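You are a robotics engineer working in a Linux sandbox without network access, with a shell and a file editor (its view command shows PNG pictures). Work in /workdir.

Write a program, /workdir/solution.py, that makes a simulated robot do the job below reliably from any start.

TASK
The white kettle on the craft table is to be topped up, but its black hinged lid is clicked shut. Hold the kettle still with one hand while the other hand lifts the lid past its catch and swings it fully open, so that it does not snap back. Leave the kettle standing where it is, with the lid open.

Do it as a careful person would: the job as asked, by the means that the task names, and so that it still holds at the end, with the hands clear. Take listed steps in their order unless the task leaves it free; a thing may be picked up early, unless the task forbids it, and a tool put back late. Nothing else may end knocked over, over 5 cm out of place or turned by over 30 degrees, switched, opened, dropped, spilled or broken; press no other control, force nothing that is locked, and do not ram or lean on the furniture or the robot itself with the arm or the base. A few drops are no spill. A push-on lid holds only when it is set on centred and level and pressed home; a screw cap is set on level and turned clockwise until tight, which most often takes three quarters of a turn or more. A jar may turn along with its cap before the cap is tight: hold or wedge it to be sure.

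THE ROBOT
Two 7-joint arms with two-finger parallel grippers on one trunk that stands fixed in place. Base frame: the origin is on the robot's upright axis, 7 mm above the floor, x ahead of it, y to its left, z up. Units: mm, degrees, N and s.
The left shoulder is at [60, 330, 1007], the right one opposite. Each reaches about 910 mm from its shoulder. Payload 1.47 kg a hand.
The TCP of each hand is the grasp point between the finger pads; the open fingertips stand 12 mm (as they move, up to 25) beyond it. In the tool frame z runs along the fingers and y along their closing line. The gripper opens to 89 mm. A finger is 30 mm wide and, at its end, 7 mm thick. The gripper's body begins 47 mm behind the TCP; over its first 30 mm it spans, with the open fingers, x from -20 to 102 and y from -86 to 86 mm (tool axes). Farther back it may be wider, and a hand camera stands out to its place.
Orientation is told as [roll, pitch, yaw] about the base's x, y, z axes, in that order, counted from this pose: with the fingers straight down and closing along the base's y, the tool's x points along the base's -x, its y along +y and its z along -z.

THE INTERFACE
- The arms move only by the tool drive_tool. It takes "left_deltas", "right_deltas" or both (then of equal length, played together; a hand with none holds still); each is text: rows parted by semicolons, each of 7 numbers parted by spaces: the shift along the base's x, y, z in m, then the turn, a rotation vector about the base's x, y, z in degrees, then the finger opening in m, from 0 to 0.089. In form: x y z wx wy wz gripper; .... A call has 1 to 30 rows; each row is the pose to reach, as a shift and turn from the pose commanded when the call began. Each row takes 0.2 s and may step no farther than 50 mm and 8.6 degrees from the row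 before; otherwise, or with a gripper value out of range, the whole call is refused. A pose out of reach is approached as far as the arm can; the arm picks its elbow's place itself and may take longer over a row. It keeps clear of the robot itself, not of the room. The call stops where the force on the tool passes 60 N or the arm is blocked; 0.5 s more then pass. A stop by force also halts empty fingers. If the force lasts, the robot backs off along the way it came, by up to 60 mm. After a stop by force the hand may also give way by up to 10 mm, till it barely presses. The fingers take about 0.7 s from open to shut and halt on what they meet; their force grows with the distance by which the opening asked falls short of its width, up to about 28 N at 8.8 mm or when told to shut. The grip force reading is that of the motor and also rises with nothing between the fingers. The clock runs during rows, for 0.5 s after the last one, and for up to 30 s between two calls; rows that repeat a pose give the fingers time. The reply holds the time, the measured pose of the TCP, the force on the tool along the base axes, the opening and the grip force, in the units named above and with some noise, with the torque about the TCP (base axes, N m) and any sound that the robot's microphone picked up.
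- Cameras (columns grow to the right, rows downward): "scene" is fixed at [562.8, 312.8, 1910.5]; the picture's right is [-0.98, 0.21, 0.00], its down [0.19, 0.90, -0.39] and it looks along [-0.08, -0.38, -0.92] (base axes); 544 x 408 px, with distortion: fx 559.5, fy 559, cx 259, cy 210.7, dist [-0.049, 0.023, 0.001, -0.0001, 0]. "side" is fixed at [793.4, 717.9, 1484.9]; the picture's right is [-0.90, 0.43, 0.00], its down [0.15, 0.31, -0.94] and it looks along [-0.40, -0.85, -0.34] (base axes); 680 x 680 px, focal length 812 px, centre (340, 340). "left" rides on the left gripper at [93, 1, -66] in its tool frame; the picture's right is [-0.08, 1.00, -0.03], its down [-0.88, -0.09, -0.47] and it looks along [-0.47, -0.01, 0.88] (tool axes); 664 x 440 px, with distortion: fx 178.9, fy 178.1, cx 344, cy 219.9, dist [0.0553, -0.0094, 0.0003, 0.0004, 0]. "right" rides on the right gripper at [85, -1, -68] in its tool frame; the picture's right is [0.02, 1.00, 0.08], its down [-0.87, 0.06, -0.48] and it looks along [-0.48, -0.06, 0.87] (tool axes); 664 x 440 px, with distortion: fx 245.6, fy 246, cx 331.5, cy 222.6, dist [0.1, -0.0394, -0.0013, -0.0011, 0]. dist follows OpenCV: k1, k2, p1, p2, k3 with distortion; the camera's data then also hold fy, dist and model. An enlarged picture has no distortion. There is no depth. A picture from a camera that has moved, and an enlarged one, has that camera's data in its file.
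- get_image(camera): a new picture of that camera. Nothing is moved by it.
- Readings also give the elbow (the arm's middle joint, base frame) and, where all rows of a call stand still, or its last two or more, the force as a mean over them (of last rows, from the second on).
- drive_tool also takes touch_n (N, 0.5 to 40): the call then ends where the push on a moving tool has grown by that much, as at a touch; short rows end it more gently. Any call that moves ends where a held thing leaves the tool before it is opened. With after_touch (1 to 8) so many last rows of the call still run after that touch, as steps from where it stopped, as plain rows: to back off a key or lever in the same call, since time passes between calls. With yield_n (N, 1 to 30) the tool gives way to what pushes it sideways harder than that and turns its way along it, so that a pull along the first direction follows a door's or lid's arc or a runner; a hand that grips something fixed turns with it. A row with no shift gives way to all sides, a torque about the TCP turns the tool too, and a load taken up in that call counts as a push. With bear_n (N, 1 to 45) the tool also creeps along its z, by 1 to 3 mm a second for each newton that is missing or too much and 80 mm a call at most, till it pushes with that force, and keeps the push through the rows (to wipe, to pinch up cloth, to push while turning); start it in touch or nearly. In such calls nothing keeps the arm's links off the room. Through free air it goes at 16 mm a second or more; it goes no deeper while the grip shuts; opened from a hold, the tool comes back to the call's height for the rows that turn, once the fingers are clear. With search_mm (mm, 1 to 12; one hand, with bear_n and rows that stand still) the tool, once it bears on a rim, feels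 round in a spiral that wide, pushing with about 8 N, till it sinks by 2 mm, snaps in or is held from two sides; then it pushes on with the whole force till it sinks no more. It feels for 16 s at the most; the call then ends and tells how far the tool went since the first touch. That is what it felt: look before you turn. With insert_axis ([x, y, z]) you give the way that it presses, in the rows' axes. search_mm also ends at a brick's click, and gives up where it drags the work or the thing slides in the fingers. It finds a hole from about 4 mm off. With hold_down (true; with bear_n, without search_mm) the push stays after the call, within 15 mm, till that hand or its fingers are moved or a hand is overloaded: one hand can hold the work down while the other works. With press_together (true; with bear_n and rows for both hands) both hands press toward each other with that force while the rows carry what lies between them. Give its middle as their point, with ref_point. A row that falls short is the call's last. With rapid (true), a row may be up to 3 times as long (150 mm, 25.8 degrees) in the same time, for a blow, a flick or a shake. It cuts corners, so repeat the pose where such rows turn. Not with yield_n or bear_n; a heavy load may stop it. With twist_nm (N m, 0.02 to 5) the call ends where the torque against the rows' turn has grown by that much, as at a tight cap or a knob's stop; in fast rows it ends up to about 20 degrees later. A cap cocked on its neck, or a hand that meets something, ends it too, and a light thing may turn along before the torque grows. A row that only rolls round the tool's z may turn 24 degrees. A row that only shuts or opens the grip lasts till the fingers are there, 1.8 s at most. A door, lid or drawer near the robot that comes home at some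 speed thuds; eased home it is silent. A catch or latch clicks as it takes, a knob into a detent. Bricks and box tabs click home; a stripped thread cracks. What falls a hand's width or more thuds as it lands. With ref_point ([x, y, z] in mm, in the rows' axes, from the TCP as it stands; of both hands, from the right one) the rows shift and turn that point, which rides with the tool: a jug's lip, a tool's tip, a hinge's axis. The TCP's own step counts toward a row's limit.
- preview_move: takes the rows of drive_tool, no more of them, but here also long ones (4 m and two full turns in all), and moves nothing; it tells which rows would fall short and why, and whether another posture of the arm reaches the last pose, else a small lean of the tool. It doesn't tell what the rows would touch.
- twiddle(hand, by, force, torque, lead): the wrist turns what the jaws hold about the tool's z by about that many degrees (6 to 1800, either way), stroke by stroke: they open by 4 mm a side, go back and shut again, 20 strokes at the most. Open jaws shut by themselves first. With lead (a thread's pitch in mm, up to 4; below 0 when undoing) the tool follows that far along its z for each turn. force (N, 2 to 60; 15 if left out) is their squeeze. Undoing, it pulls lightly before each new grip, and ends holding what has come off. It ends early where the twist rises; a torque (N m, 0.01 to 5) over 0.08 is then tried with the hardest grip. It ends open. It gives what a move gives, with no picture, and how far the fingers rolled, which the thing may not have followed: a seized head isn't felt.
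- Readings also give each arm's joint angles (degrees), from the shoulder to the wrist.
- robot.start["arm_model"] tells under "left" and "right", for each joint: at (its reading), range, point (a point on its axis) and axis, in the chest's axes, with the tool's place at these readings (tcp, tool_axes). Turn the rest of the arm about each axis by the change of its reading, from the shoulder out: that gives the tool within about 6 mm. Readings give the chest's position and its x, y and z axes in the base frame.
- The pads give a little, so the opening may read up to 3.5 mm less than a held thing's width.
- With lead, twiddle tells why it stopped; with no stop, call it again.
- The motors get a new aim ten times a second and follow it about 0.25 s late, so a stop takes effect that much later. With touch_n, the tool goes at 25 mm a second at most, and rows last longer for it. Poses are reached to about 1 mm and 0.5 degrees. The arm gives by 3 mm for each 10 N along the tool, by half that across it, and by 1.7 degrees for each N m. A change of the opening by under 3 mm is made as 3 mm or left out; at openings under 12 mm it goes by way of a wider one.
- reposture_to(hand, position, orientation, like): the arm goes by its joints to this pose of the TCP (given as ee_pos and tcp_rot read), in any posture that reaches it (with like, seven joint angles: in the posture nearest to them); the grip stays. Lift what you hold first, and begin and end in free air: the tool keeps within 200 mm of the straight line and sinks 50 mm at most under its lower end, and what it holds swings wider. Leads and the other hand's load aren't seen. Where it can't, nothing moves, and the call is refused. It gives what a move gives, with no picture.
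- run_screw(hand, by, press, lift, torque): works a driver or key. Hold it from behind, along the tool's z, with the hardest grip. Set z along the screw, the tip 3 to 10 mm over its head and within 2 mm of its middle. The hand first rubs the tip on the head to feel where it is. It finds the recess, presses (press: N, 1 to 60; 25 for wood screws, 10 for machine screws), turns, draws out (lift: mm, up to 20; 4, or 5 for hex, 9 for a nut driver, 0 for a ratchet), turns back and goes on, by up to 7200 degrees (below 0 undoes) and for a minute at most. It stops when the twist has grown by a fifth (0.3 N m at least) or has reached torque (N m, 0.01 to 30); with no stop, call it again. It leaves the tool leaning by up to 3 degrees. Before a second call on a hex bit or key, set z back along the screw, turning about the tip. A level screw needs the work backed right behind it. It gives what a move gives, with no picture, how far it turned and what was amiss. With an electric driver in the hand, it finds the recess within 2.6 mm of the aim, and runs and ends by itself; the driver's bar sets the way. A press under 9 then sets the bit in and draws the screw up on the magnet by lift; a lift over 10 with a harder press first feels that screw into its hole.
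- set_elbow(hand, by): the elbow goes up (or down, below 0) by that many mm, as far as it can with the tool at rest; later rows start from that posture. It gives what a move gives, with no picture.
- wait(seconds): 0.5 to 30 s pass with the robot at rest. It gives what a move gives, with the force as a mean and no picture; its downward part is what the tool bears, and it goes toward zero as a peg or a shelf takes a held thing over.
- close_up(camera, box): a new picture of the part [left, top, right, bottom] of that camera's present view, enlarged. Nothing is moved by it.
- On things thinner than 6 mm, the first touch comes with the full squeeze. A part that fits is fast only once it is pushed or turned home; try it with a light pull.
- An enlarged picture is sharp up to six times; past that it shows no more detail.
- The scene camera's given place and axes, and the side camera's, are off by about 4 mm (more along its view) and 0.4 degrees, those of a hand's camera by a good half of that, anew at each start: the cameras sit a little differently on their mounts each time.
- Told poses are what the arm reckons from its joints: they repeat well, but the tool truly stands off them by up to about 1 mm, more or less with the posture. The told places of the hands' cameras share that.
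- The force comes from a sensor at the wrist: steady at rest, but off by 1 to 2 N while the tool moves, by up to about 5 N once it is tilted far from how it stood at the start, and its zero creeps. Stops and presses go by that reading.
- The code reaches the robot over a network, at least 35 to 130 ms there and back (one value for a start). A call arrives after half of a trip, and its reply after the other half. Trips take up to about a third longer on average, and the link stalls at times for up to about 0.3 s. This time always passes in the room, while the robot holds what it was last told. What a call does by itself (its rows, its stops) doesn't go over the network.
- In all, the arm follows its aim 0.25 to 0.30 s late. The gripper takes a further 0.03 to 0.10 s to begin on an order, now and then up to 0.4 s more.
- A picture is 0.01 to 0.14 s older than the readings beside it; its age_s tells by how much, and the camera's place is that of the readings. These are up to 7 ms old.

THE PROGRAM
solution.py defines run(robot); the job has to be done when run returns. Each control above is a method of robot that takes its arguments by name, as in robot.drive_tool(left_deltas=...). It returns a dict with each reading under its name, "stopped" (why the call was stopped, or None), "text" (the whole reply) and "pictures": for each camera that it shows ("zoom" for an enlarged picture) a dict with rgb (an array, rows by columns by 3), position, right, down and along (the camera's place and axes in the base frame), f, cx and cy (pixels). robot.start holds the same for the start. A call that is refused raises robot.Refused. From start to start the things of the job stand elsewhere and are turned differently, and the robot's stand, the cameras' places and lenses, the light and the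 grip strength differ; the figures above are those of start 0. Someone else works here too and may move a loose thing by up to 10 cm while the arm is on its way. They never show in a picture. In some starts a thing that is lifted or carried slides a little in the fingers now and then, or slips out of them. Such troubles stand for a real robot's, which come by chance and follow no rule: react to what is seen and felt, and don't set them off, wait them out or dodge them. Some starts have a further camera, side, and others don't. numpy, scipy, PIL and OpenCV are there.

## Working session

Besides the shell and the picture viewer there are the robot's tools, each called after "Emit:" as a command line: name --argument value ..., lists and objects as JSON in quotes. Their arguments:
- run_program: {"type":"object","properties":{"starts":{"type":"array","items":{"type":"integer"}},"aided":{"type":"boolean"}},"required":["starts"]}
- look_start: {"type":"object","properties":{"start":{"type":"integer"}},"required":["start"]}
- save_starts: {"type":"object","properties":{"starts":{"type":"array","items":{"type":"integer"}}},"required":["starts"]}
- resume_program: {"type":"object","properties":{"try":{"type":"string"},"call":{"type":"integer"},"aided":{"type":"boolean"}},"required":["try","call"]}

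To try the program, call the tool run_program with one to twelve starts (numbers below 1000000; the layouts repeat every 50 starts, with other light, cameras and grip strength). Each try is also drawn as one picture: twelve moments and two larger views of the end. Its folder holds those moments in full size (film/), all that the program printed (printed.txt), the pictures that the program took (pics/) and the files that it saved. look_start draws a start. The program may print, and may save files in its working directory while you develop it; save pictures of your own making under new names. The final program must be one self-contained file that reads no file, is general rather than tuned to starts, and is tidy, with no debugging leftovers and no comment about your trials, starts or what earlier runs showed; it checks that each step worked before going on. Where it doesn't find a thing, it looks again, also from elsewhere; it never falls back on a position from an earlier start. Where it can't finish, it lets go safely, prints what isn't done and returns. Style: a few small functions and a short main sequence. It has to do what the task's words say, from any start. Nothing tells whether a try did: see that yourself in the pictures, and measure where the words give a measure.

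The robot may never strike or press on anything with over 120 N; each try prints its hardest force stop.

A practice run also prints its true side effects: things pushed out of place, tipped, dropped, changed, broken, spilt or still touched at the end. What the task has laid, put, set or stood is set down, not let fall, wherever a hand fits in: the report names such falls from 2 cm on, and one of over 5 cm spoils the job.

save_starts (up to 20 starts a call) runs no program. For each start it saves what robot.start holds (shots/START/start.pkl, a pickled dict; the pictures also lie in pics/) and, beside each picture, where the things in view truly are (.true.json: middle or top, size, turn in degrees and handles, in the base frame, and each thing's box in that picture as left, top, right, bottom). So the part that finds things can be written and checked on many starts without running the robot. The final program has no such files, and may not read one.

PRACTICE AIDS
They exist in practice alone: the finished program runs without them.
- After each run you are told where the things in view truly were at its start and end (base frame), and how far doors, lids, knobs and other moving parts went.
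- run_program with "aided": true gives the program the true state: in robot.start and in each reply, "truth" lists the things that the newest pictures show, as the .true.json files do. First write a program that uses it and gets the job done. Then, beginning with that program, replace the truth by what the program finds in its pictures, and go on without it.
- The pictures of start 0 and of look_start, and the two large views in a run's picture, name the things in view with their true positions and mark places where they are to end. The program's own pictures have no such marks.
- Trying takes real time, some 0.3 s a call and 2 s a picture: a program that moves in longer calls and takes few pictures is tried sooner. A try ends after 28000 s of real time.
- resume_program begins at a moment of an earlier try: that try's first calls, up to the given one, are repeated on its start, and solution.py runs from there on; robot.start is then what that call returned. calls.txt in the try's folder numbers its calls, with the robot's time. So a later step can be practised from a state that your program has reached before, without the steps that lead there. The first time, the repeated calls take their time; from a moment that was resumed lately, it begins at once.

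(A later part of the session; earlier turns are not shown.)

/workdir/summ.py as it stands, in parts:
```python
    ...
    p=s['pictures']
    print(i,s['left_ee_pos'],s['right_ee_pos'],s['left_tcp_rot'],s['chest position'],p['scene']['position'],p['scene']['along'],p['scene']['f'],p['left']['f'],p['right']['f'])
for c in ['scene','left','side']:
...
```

View /workdir/m_scene.png

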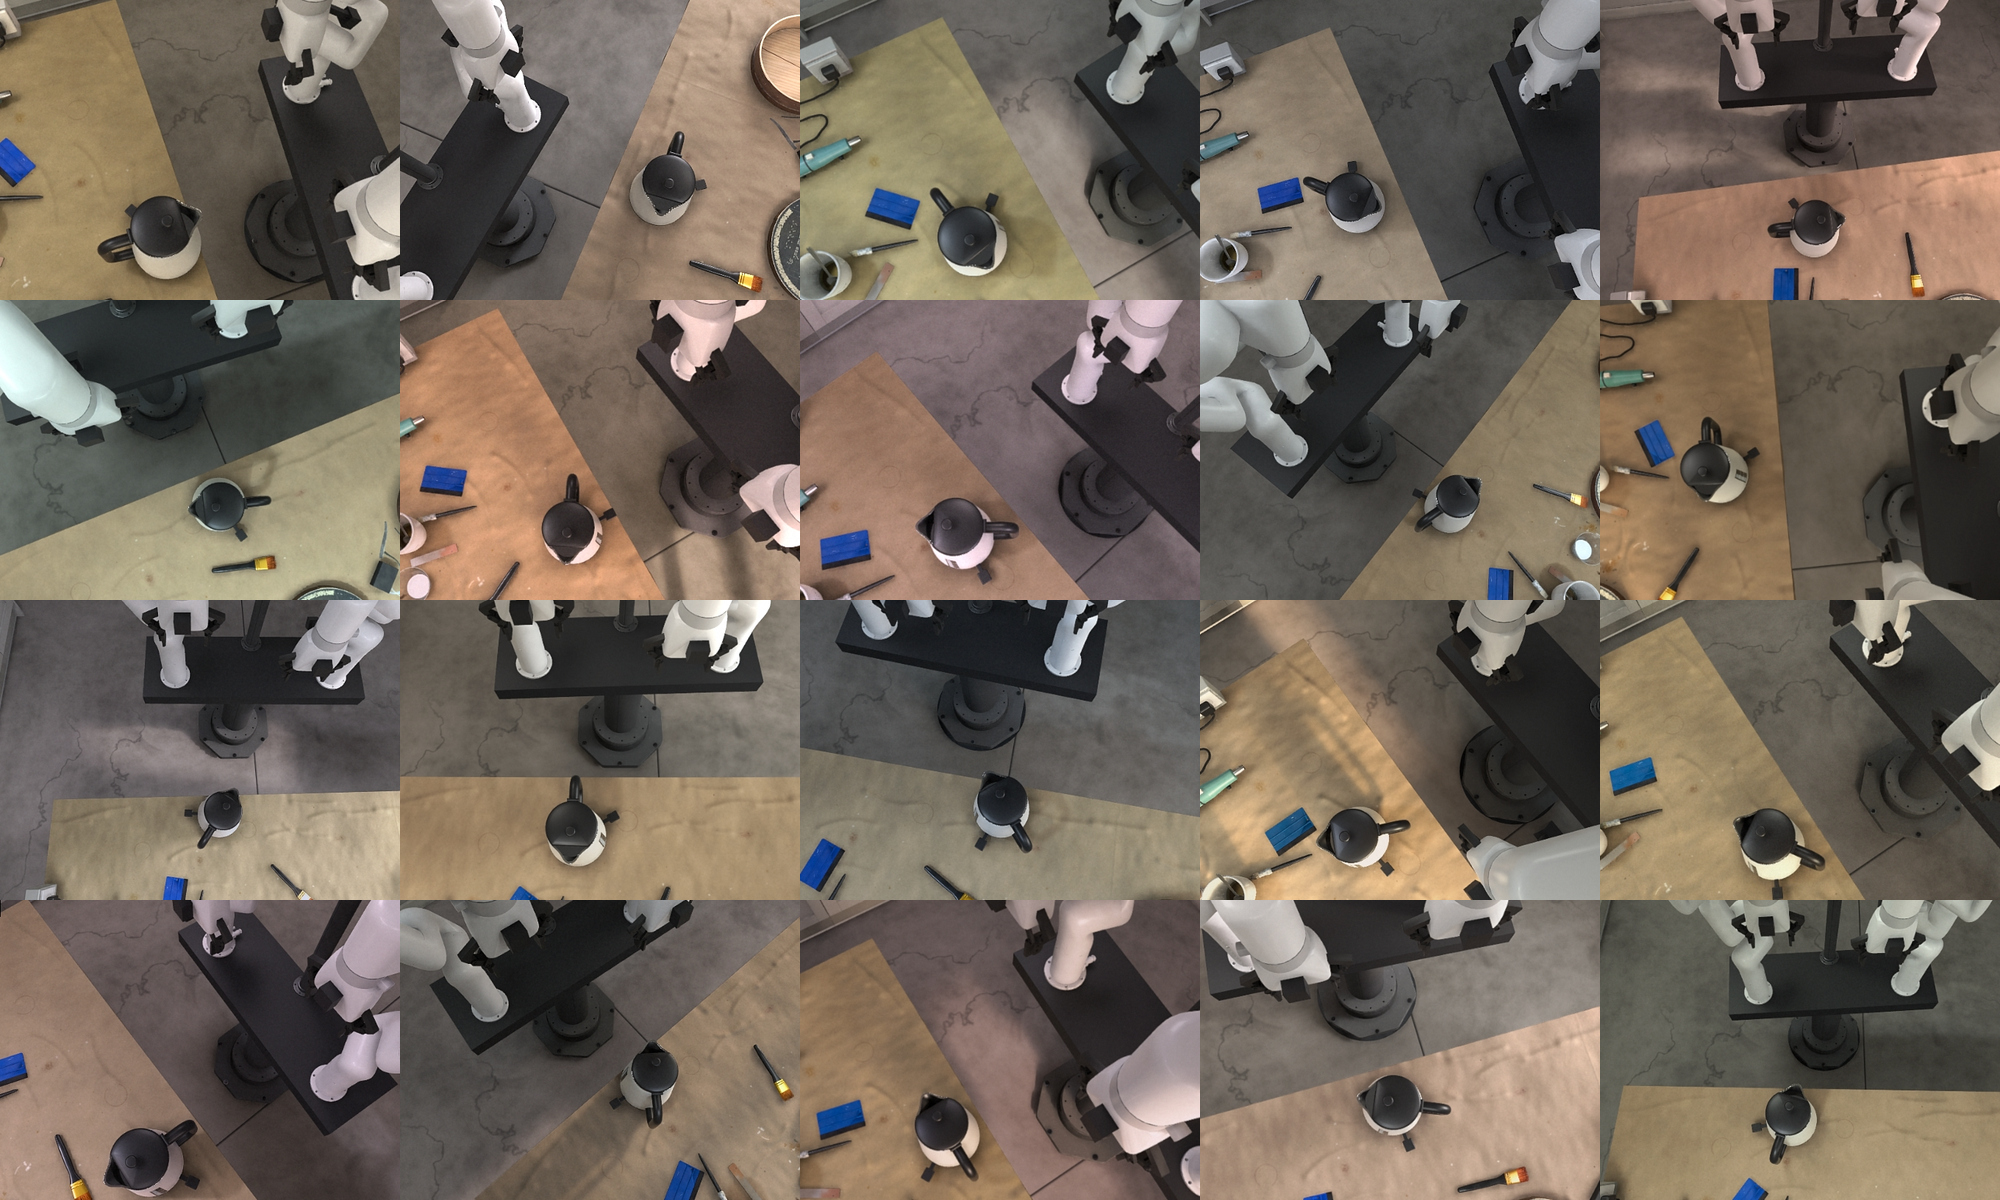

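View /workdir/m_side.png

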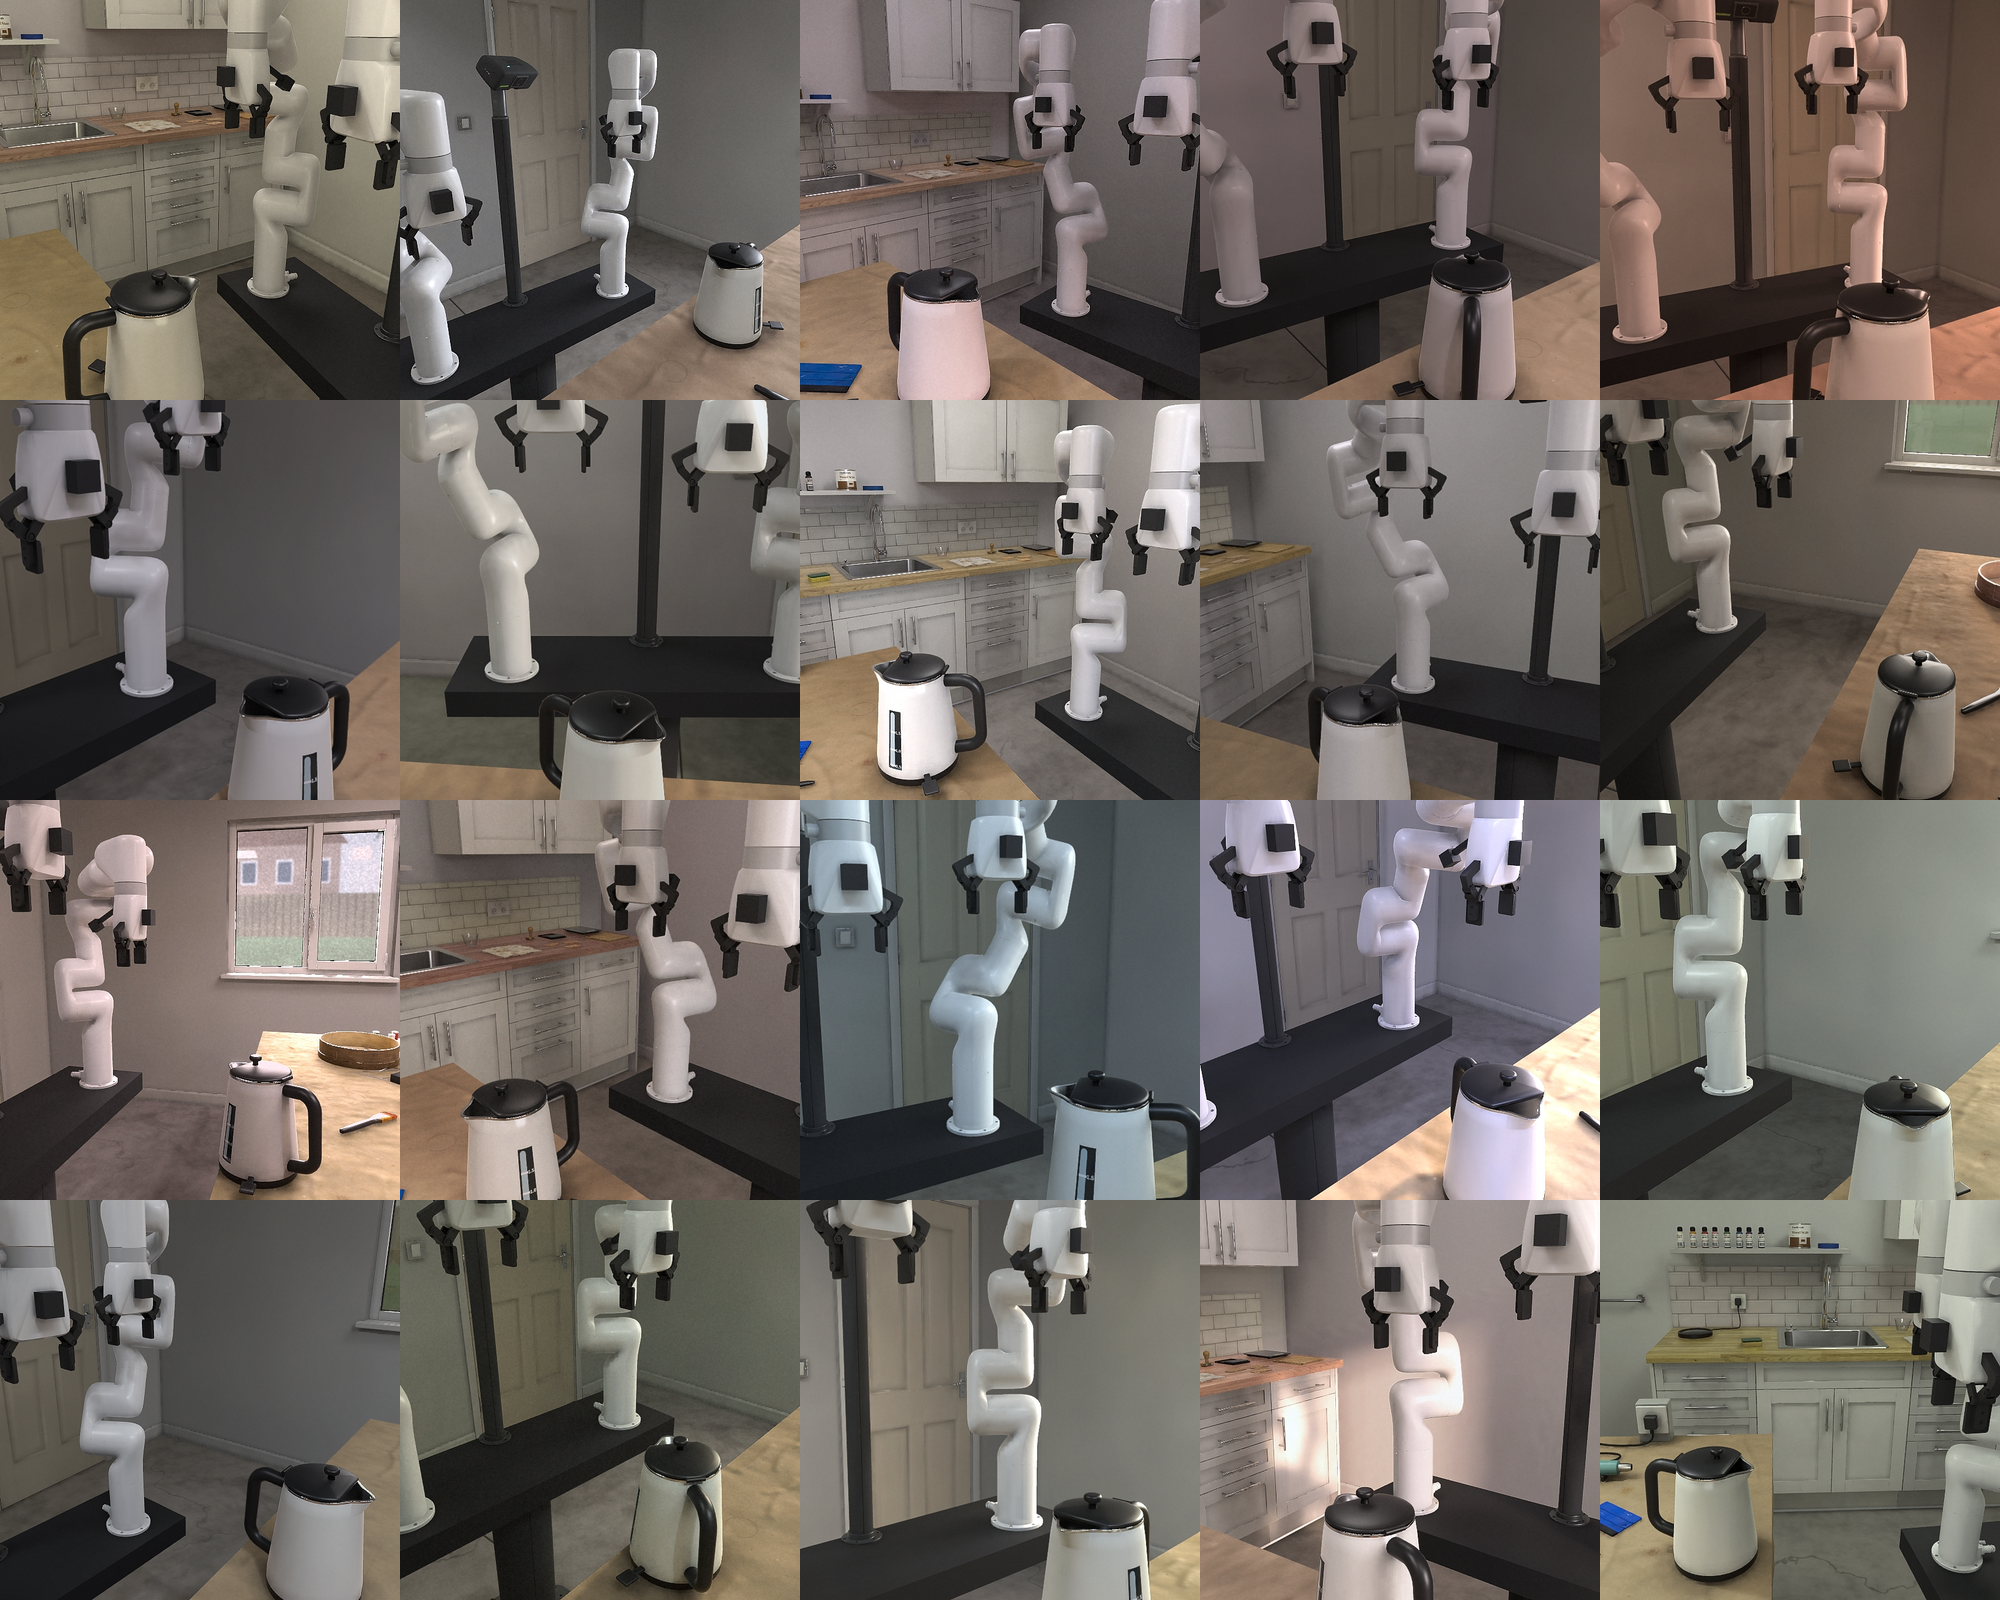

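View /workdir/m_left.png

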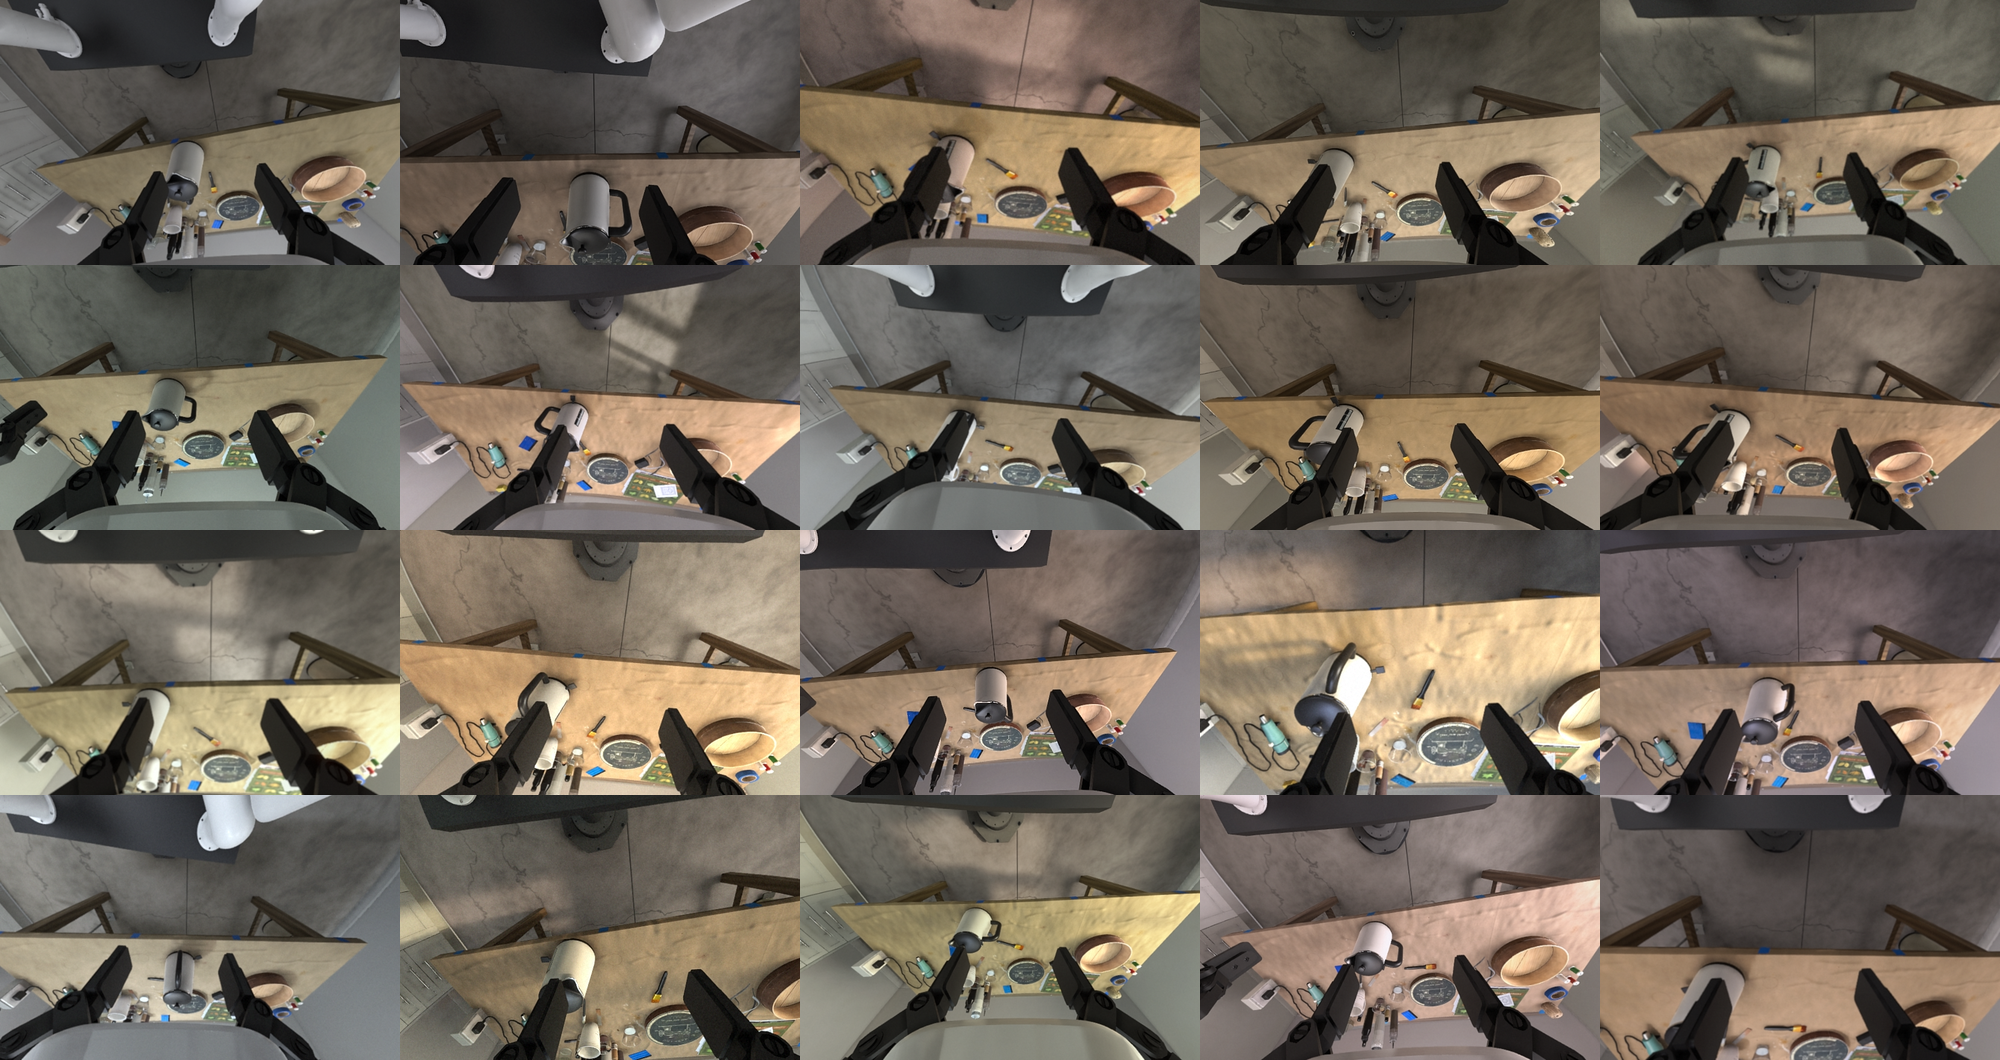

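```bash
cd /workdir; cat > solution.py <<'E'
import numpy as np, pickle
def proj(p,X):
    d=np.asarray(X,float)-p['position']; z=d@p['along']
    return np.array([p['cx']+p['f']*(d@p['right'])/z, p['cy']+p['f']*(d@p['down'])/z]), p['f']/z
def zoom(robot,cam,X,half):
    p=robot.start['pictures'][cam]
    c,k=proj(p,X); h=half*k; H,W=p['rgb'].shape[:2]
    box=[int(max(0,c[0]-h)),int(max(0,c[1]-h)),int(min(W,c[0]+h)),int(min(H,c[1]+h))]
    r=robot.close_up(camera=cam,box=box)
    z=r['pictures']['zoom']
    print(cam,box,{k:(v if k!='rgb' else v.shape) for k,v in z.items()}, r['text'], list(r))
    return z
def run(robot):
    print(robot.start['truth'])
    print([a for a in dir(robot) if not a.startswith('_')])
    T={t['name']:t for t in robot.start['truth']}
    out={'truth':T}
    out['scene']=zoom(robot,'scene',T['kettle lid']['centre'],170)
    out['side']=zoom(robot,'side',T['kettle']['centre'],160)
    out['side2']=zoom(robot,'side',T['kettle lid']['centre'],80)
    pickle.dump(out,open('z.pkl','wb'))
E
```

```text
(no output)
```

Emit:
run_program --starts '[7,10,19,0]' --aided true

```text
start 7: the program ran to its end; ended at 0 s after 3 calls; force stops 0; side effects: none; picture: runs/003_start7/film.png
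truly, at the start (base frame, mm): kettle middle [679.0, -161.0, 1024.0], turned 138.0 degrees; kettle lid middle [701.0, -182.0, 1132.0], turned to -0.0 degrees (shut 0.0, open 82.0)
truly, at the end (base frame, mm): kettle middle [679.0, -161.0, 1024.0], turned 138.0 degrees; kettle lid middle [701.0, -182.0, 1132.0], turned to -0.0 degrees (shut 0.0, open 82.0)
truly, parts that move: kettle lid turns from 0 (shut) to 82 (open) degrees: -0 at the start, -0 to -0 on the way, -0 at the end
[{'name': 'kettle', 'centre': [679.0, -161.0, 1024.0], 'size': [235.0, 168.0, 211.0], 'yaw': 138.0, 'tilt': 0, 'foot_top_z': [919.0, 1129.0], 'handles': [[604.0, -94.0, 1040.0]]}, {'name': 'kettle lid', 'centre': [701.0, -182.0, 1132.0], 'handles': [[715.0, -193.0, 1158.0]], 'moves': 'turns', 'axis': [-0.67, -0.74, 0.0], 'pivot': [655.0, -140.0, 1133.0], 'now': -0.0, 'shut_open': [0.0, 82.0]}]
['Refused', 'start']
scene [112, 199, 323, 408] {'position': array([ 714.1,  -30.6, 2007.6]), 'right': array([-0.7418,  0.6707,  0.    ]), 'down': array([ 0.635 ,  0.7023, -0.3219]), 'along': array([-0.2159, -0.2388, -0.9468]), 'f': 1042.0, 'cx': 384.6, 'cy': 4.5, 'age_s': 0.053, 'rgb': (410, 544, 3)} 1.94 times; it has an f, cx and cy of its own ['stopped', 'text', '1.94 times; it has an f, cx and cy of its own', 'truth', 'pictures']
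side [93, 408, 356, 671] {'position': array([ 959.7,  519.4, 1485.9]), 'right': array([-0.8354,  0.5497,  0.    ]), 'down': array([ 0.1529,  0.2324, -0.9605]), 'along': array([-0.528 , -0.8024, -0.2781]), 'f': 1751.1, 'cx': 638.6, 'cy': -175.8, 'age_s': 0.054, 'rgb': (680, 680, 3)} 2.59 times; it has an f, cx and cy of its own ['stopped', 'text', '2.59 times; it has an f, cx and cy of its own', 'truth', 'pictures']
side [128, 388, 264, 524] {'position': array([ 959.7,  519.4, 1485.9]), 'right': array([-0.8354,  0.5497,  0.    ]), 'down': array([ 0.1529,  0.2324, -0.9605]), 'along': array([-0.528 , -0.8024, -0.2781]), 'f': 3386.2, 'cx': 1060.0, 'cy': -240.0, 'age_s': 0.078, 'rgb': (680, 680, 3)} 5.00 times; it has an f, cx and cy of its own ['stopped', 'text', '5.00 times; it has an f, cx and cy of its own', 'truth', 'pictures']

start 10: the program ran to its end; ended at 0 s after 3 calls; force stops 0; side effects: none; picture: runs/003_start10/film.png
truly, at the start (base frame, mm): kettle middle [675.0, -174.0, 899.0], turned -33.0 degrees; kettle lid middle [653.0, -159.0, 993.0], turned to -0.0 degrees (shut 0.0, open 82.0)
truly, at the end (base frame, mm): kettle middle [675.0, -174.0, 899.0], turned -33.0 degrees; kettle lid middle [653.0, -159.0, 993.0], turned to -0.0 degrees (shut 0.0, open 82.0)
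truly, parts that move: kettle lid turns from 0 (shut) to 82 (open) degrees: -0 at the start, -0 to -0 on the way, -0 at the end
[{'name': 'kettle', 'centre': [675.0, -174.0, 899.0], 'size': [205.0, 146.0, 183.0], 'yaw': -33.0, 'tilt': 0, 'foot_top_z': [807.0, 990.0], 'handles': [[749.0, -221.0, 913.0]]}, {'name': 'kettle lid', 'centre': [653.0, -159.0, 993.0], 'handles': [[640.0, -151.0, 1015.0]], 'moves': 'turns', 'axis': [0.54, 0.84, 0.0], 'pivot': [699.0, -189.0, 993.0], 'now': -0.0, 'shut_open': [0.0, 82.0]}]
['Refused', 'start']
scene [222, 205, 382, 365] {'position': array([ 734. , -233.3, 1858. ]), 'right': array([-0.0082,  1.    ,  0.    ]), 'down': array([ 0.9593,  0.0079, -0.2823]), 'along': array([-0.2823, -0.0023, -0.9593]), 'f': 1030.9, 'cx': 182.1, 'cy': 3.9, 'age_s': 0.02, 'rgb': (410, 544, 3)} 2.56 times; it has an f, cx and cy of its own ['stopped', 'text', '2.56 times; it has an f, cx and cy of its own', 'truth', 'pictures']
side [310, 404, 615, 680] {'position': array([ 724.1, -879.6, 1241.1]), 'right': array([0.9682, 0.2501, 0.    ]), 'down': array([ 0.0397, -0.1538, -0.9873]), 'along': array([-0.2469,  0.9559, -0.1589]), 'f': 1574.4, 'cx': 66.9, 'cy': -78.0, 'age_s': 0.051, 'rgb': (680, 680, 3)} 2.23 times; it has an f, cx and cy of its own ['stopped', 'text', '2.23 times; it has an f, cx and cy of its own', 'truth', 'pictures']
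side [369, 388, 521, 540] {'position': array([ 724.1, -879.6, 1241.1]), 'right': array([0.9682, 0.2501, 0.    ]), 'down': array([ 0.0397, -0.1538, -0.9873]), 'along': array([-0.2469,  0.9559, -0.1589]), 'f': 3159.2, 'cx': -129.7, 'cy': -214.7, 'age_s': 0.031, 'rgb': (680, 680, 3)} 4.47 times; it has an f, cx and cy of its own ['stopped', 'text', '4.47 times; it has an f, cx and cy of its own', 'truth', 'pictures']

start 19: the program ran to its end; ended at 0 s after 3 calls; force stops 0; side effects: none; picture: runs/003_start19/film.png
truly, at the start (base frame, mm): kettle middle [689.0, -211.0, 1015.0], turned -21.0 degrees; kettle lid middle [661.0, -199.0, 1122.0], turned to -0.0 degrees (shut 0.0, open 82.0)
truly, at the end (base frame, mm): kettle middle [689.0, -211.0, 1015.0], turned -21.0 degrees; kettle lid middle [661.0, -199.0, 1122.0], turned to -0.0 degrees (shut 0.0, open 82.0)
truly, parts that move: kettle lid turns from 0 (shut) to 82 (open) degrees: -0 at the start, -0 to -0 on the way, -0 at the end
[{'name': 'kettle', 'centre': [689.0, -211.0, 1015.0], 'size': [233.0, 166.0, 208.0], 'yaw': -21.0, 'tilt': 0, 'foot_top_z': [911.0, 1119.0], 'handles': [[781.0, -247.0, 1031.0]]}, {'name': 'kettle lid', 'centre': [661.0, -199.0, 1122.0], 'handles': [[645.0, -193.0, 1148.0]], 'moves': 'turns', 'axis': [0.36, 0.93, 0.0], 'pivot': [718.0, -222.0, 1123.0], 'now': -0.0, 'shut_open': [0.0, 82.0]}]
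['Refused', 'start']
scene [172, 205, 340, 373] {'position': array([ 778.9, -145.3, 1991.7]), 'right': array([0.0617, 0.9981, 0.    ]), 'down': array([ 0.9518, -0.0589, -0.3011]), 'along': array([-0.3005,  0.0186, -0.9536]), 'f': 1034.4, 'cx': 346.4, 'cy': 22.5, 'age_s': 0.12, 'rgb': (410, 544, 3)} 2.44 times; it has an f, cx and cy of its own ['stopped', 'text', '2.44 times; it has an f, cx and cy of its own', 'truth', 'pictures']
side [32, 389, 307, 664] {'position': array([ 599.1,  606.1, 1536.5]), 'right': array([-0.9912,  0.1327,  0.    ]), 'down': array([ 0.0453,  0.3386, -0.9398]), 'along': array([-0.1247, -0.9315, -0.3416]), 'f': 1972.6, 'cx': 761.6, 'cy': -121.2, 'age_s': 0.118, 'rgb': (680, 680, 3)} 2.47 times; it has an f, cx and cy of its own ['stopped', 'text', '2.47 times; it has an f, cx and cy of its own', 'truth', 'pictures']
side [115, 375, 260, 520] {'position': array([ 599.1,  606.1, 1536.5]), 'right': array([-0.9912,  0.1327,  0.    ]), 'down': array([ 0.0453,  0.3386, -0.9398]), 'along': array([-0.1247, -0.9315, -0.3416]), 'f': 3741.1, 'cx': 1055.2, 'cy': -164.1, 'age_s': 0.055, 'rgb': (680, 680, 3)} 4.69 times; it has an f, cx and cy of its own ['stopped', 'text', '4.69 times; it has an f, cx and cy of its own', 'truth', 'pictures']

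start 0: the program ran to its end; ended at 0 s after 3 calls; force stops 0; side effects: none; picture: runs/003_start0/film.png
truly, at the start (base frame, mm): kettle middle [618.0, 120.0, 998.0], turned 6.0 degrees; kettle lid middle [589.0, 118.0, 1104.0], turned to -0.0 degrees (shut 0.0, open 82.0)
truly, at the end (base frame, mm): kettle middle [618.0, 120.0, 998.0], turned 6.0 degrees; kettle lid middle [589.0, 118.0, 1104.0], turned to -0.0 degrees (shut 0.0, open 82.0)
truly, parts that move: kettle lid turns from 0 (shut) to 82 (open) degrees: -0 at the start, -0 to -0 on the way, -0 at the end
[{'name': 'kettle', 'centre': [618.0, 120.0, 998.0], 'size': [230.0, 164.0, 206.0], 'yaw': 6.0, 'tilt': 0, 'foot_top_z': [896.0, 1101.0], 'handles': [[716.0, 131.0, 1014.0]]}, {'name': 'kettle lid', 'centre': [589.0, 118.0, 1104.0], 'handles': [[572.0, 115.0, 1129.0]], 'moves': 'turns', 'axis': [-0.11, 0.99, 0.0], 'pivot': [650.0, 124.0, 1104.0], 'now': -0.0, 'shut_open': [0.0, 82.0]}]
['Refused', 'start']
scene [96, 192, 330, 408] {'position': array([ 562.8,  312.8, 1910.5]), 'right': array([-0.9779,  0.2089,  0.    ]), 'down': array([ 0.1924,  0.901 , -0.3888]), 'along': array([-0.0812, -0.3802, -0.9213]), 'f': 1051.8, 'cx': 359.3, 'cy': 35.3, 'age_s': 0.061, 'rgb': (410, 544, 3)} 1.88 times; it has an f, cx and cy of its own ['stopped', 'text', '1.88 times; it has an f, cx and cy of its own', 'truth', 'pictures']
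side [57, 435, 406, 680] {'position': array([ 793.4,  717.9, 1484.9]), 'right': array([-0.9027,  0.4302,  0.    ]), 'down': array([ 0.1469,  0.3082, -0.9399]), 'along': array([-0.4044, -0.8485, -0.3414]), 'f': 1581.6, 'cx': 551.4, 'cy': 17.5, 'age_s': 0.082, 'rgb': (680, 680, 3)} 1.95 times; it has an f, cx and cy of its own ['stopped', 'text', '1.95 times; it has an f, cx and cy of its own', 'truth', 'pictures']
side [167, 410, 347, 590] {'position': array([ 793.4,  717.9, 1484.9]), 'right': array([-0.9027,  0.4302,  0.    ]), 'down': array([ 0.1469,  0.3082, -0.9399]), 'along': array([-0.4044, -0.8485, -0.3414]), 'f': 3066.5, 'cx': 653.6, 'cy': -264.4, 'age_s': 0.125, 'rgb': (680, 680, 3)} 3.78 times; it has an f, cx and cy of its own ['stopped', 'text', '3.78 times; it has an f, cx and cy of its own', 'truth', 'pictures']
```

```bash
cd /workdir; ls -R runs/003_start10; python -c "
import pickle,numpy as np
from PIL import Image
M=Image.new('RGB',(680*3,680*2))
for j,s in enumerate([7,10,19]):
    o=pickle.load(open(f'runs/003_start{s}/z.pkl','rb'))
    M.paste(Image.fromarray(o['side']['rgb']),(680*j,0));M.paste(Image.fromarray(o['side2']['rgb']),(680*j,680))
M.save('t.png')
M=Image.new('RGB',(544*2,410*2))
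for j,s in enumerate([7,10,19,0]):
    o=pickle.load(open(f'runs/003_start{s}/z.pkl','rb'))
    M.paste(Image.fromarray(o['scene']['rgb']),(544*(j%2),410*(j//2)))
M.save('t2.png')
"
```

```text
runs/003_start10:
calls.txt
film
film.png
pics
printed.txt
solution.py
z.pkl

runs/003_start10/film:
00_0s.png
01_0s.png
02_0s.png
03_0s.png
04_0s.png
05_0s.png
06_0s.png
07_0s.png
08_0s.png
09_0s.png
10_0s.png
11_0s.png

runs/003_start10/pics:
000_left.json
000_left.png
000_right.json
000_right.png
000_scene.json
000_scene.png
000_side.json
000_side.png
001_zoom.json
001_zoom.png
002_zoom.json
002_zoom.png
003_zoom.json
003_zoom.png
```

View /workdir/t.png

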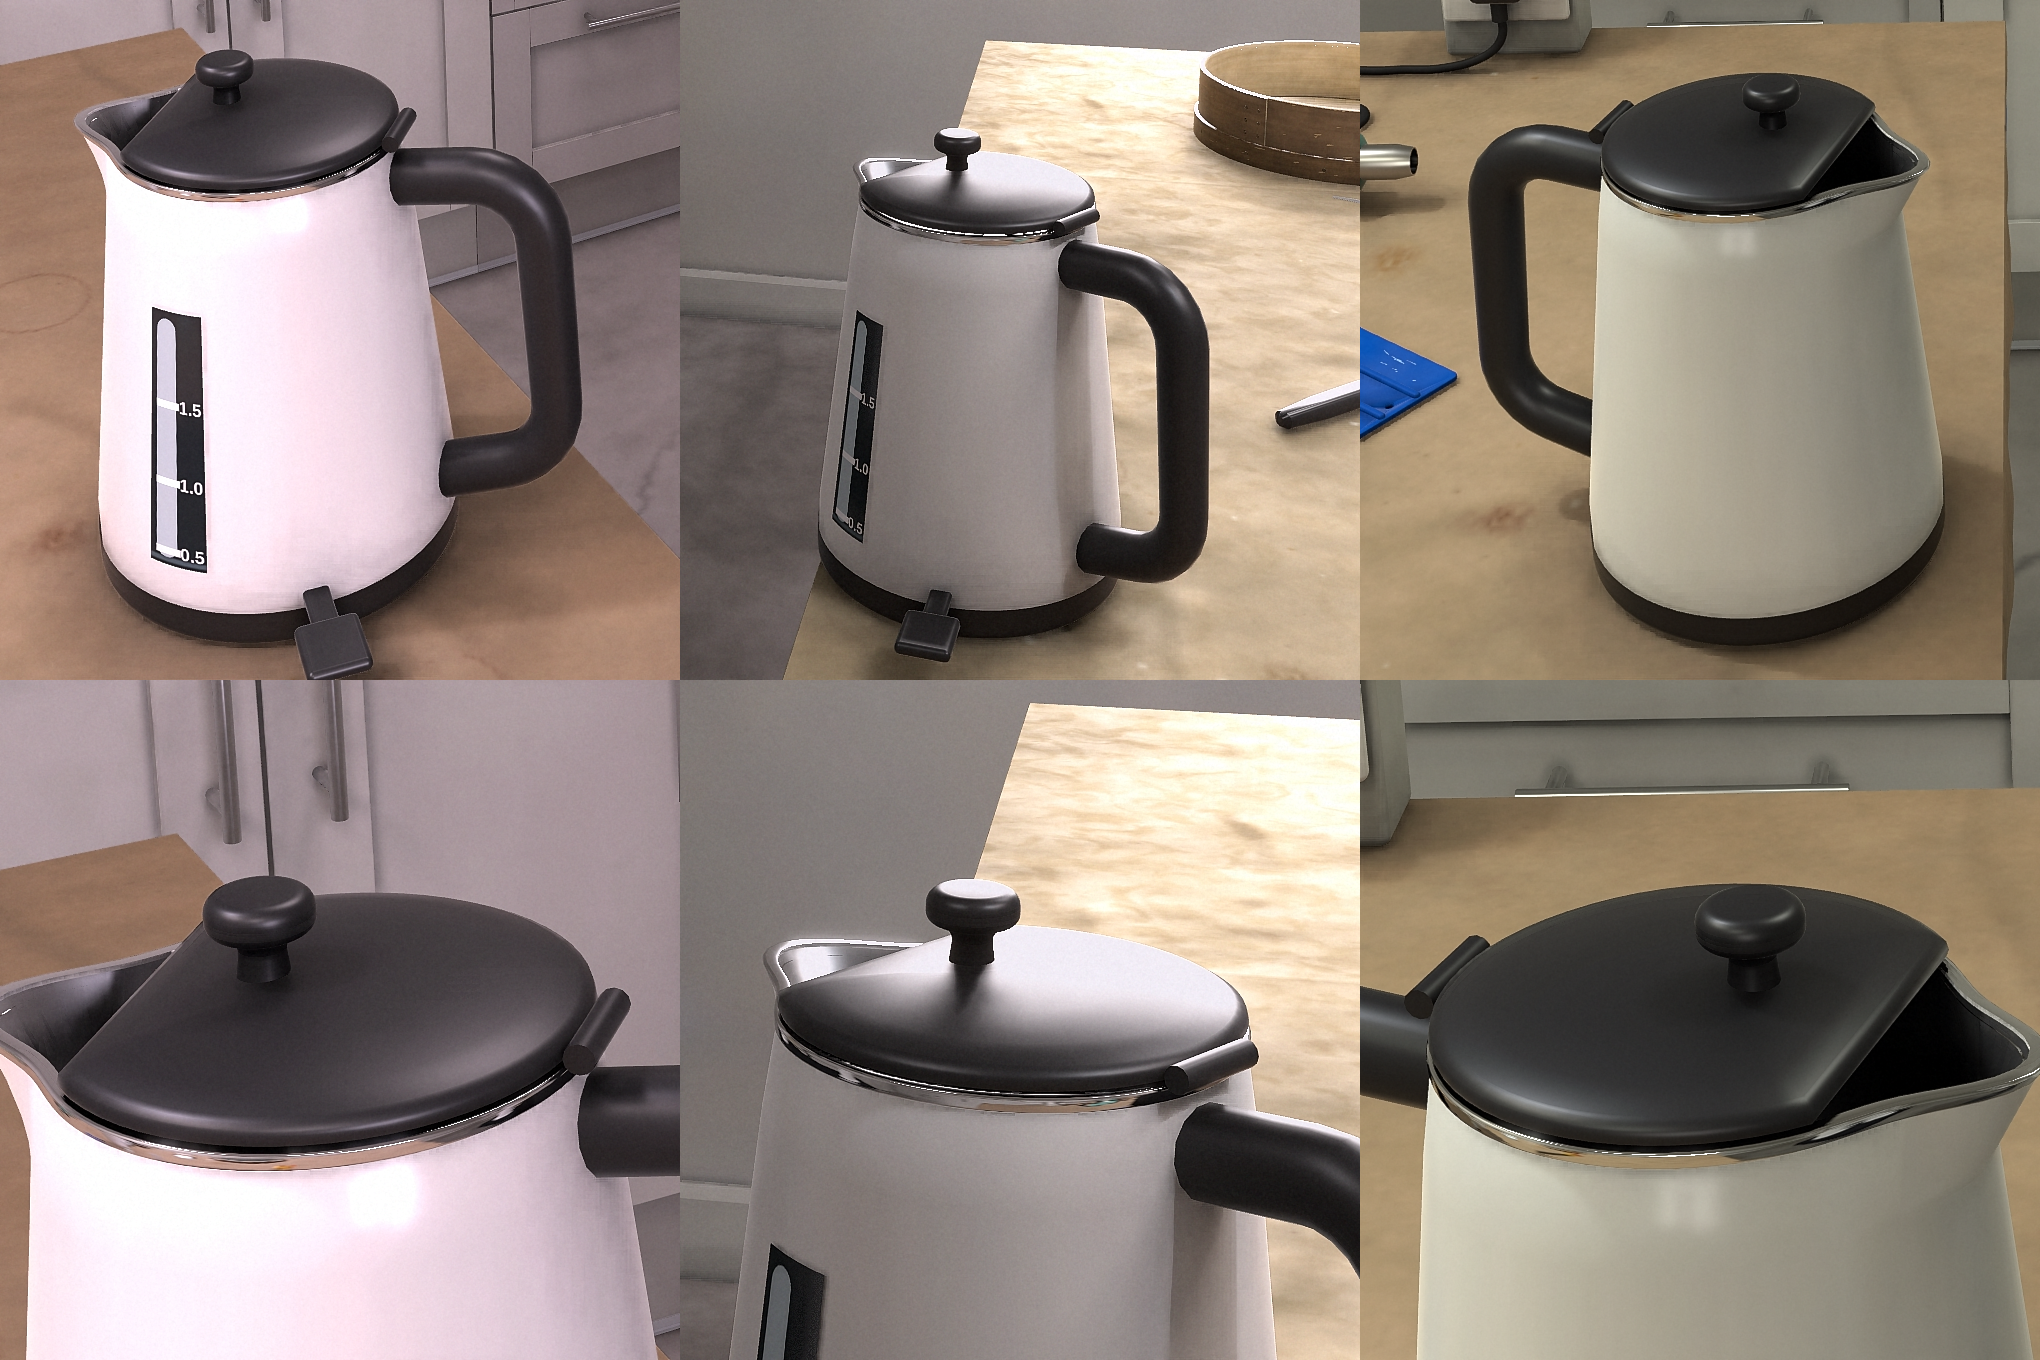

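View /workdir/t2.png

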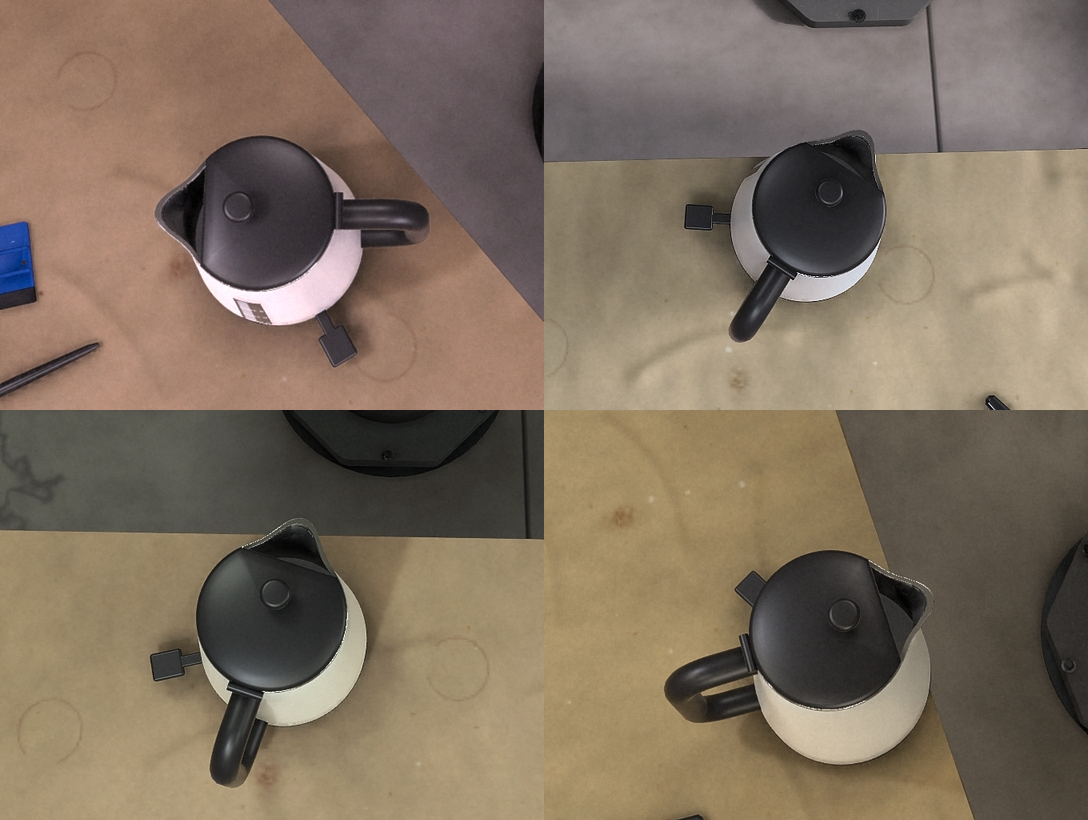

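```bash
cd /workdir; cat > solution.py <<'E'
import numpy as np, pickle
from scipy.spatial.transform import Rotation as Rot
R0=np.diag([-1.,1,-1])
def proj(p,X):
    d=np.asarray(X,float)-p['position']; z=d@p['along']
    return np.array([p['cx']+p['f']*(d@p['right'])/z, p['cy']+p['f']*(d@p['down'])/z]), p['f']/z
def zoom(robot,cam,X,half):
    p=robot.start['pictures'][cam]
    c,k=proj(p,X); h=half*k; H,W=p['rgb'].shape[:2]
    box=[int(max(0,c[0]-h)),int(max(0,c[1]-h)),int(min(W,c[0]+h)),int(min(H,c[1]+h))]
    return robot.close_up(camera=cam,box=box)['pictures']['zoom']
def rpy(R): return Rot.from_matrix(R@R0).as_euler('xyz',degrees=True).tolist()
def pose(r,h): return np.array(r[h+'_ee_pos']), Rot.from_euler('xyz',r[h+'_tcp_rot'],degrees=True).as_matrix()@R0
def run(robot):
    side=robot.start['pictures']['side']
    P=np.array([560,200,1330.])
    out=[]
    v=P+[0,0,60]-side['position']; v/=np.linalg.norm(v)
    r_=np.cross(v,[0,0,1]); r_/=np.linalg.norm(r_); d=np.cross(v,r_)
    for name,R in (('x',np.c_[v,np.cross(d,v),d]),('y',np.c_[np.cross(-v,d),-v,d])):
        r=robot.reposture_to(hand='left',position=P.tolist(),orientation=rpy(R))
        print(r['text'],list(r))
        for g in (0.089,0.05,0.024,0.0):
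            r=robot.drive_tool(left_deltas=f'0 0 0 0 0 0 {g}')
            print(r['t'],r['left_width'],r['left_grasp_force'],list(r['pictures']))
            out.append((name,g,pose(r,'left'),zoom(robot,'side',P-d*70,130)))
    print(r['text'])
    r=robot.preview_move(left_deltas='0.6 0 0 0 0 0 0.05')
    print(r)
    r=robot.preview_move(left_deltas='0.1 0 0 0 0 0 0.05')
    print(r)
    r=robot.reposture_to(hand='left',position=[650,100,1330],orientation=[0,0,0])
    robot.drive_tool(left_deltas='0 0 0 0 0 0 0.089')
    r=robot.get_image(camera='left'); print(r['text'],list(r))
    a=robot.close_up(camera='left',box=[140,100,540,366])['pictures']['zoom']
    r=robot.reposture_to(hand='right',position=[650,-300,1330],orientation=[0,0,0])
    b=robot.close_up(camera='right',box=[100,80,600,413])['pictures']['zoom']
    pickle.dump((out,a,b),open('z.pkl','wb'))
E
```

```text
(no output)
```

Emit:
run_program --starts '[0]' --aided true

```text
start 0: the program crashed; ended at 0 s after 1 calls; force stops 0; side effects: none; picture: runs/004_start0/film.png
truly, at the start (base frame, mm): kettle middle [618.0, 120.0, 998.0], turned 6.0 degrees; kettle lid middle [589.0, 118.0, 1104.0], turned to -0.0 degrees (shut 0.0, open 82.0)
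truly, at the end (base frame, mm): kettle middle [618.0, 120.0, 998.0], turned 6.0 degrees; kettle lid middle [589.0, 118.0, 1104.0], turned to -0.0 degrees (shut 0.0, open 82.0)
truly, parts that move: kettle lid turns from 0 (shut) to 82 (open) degrees: -0 at the start, -0 to -0 on the way, -0 at the end
Traceback (most recent call last):
  File "solution.py", line 21, in run
    r=robot.reposture_to(hand='left',position=P.tolist(),orientation=rpy(R))
Refused: it found no way there; nothing moved
```

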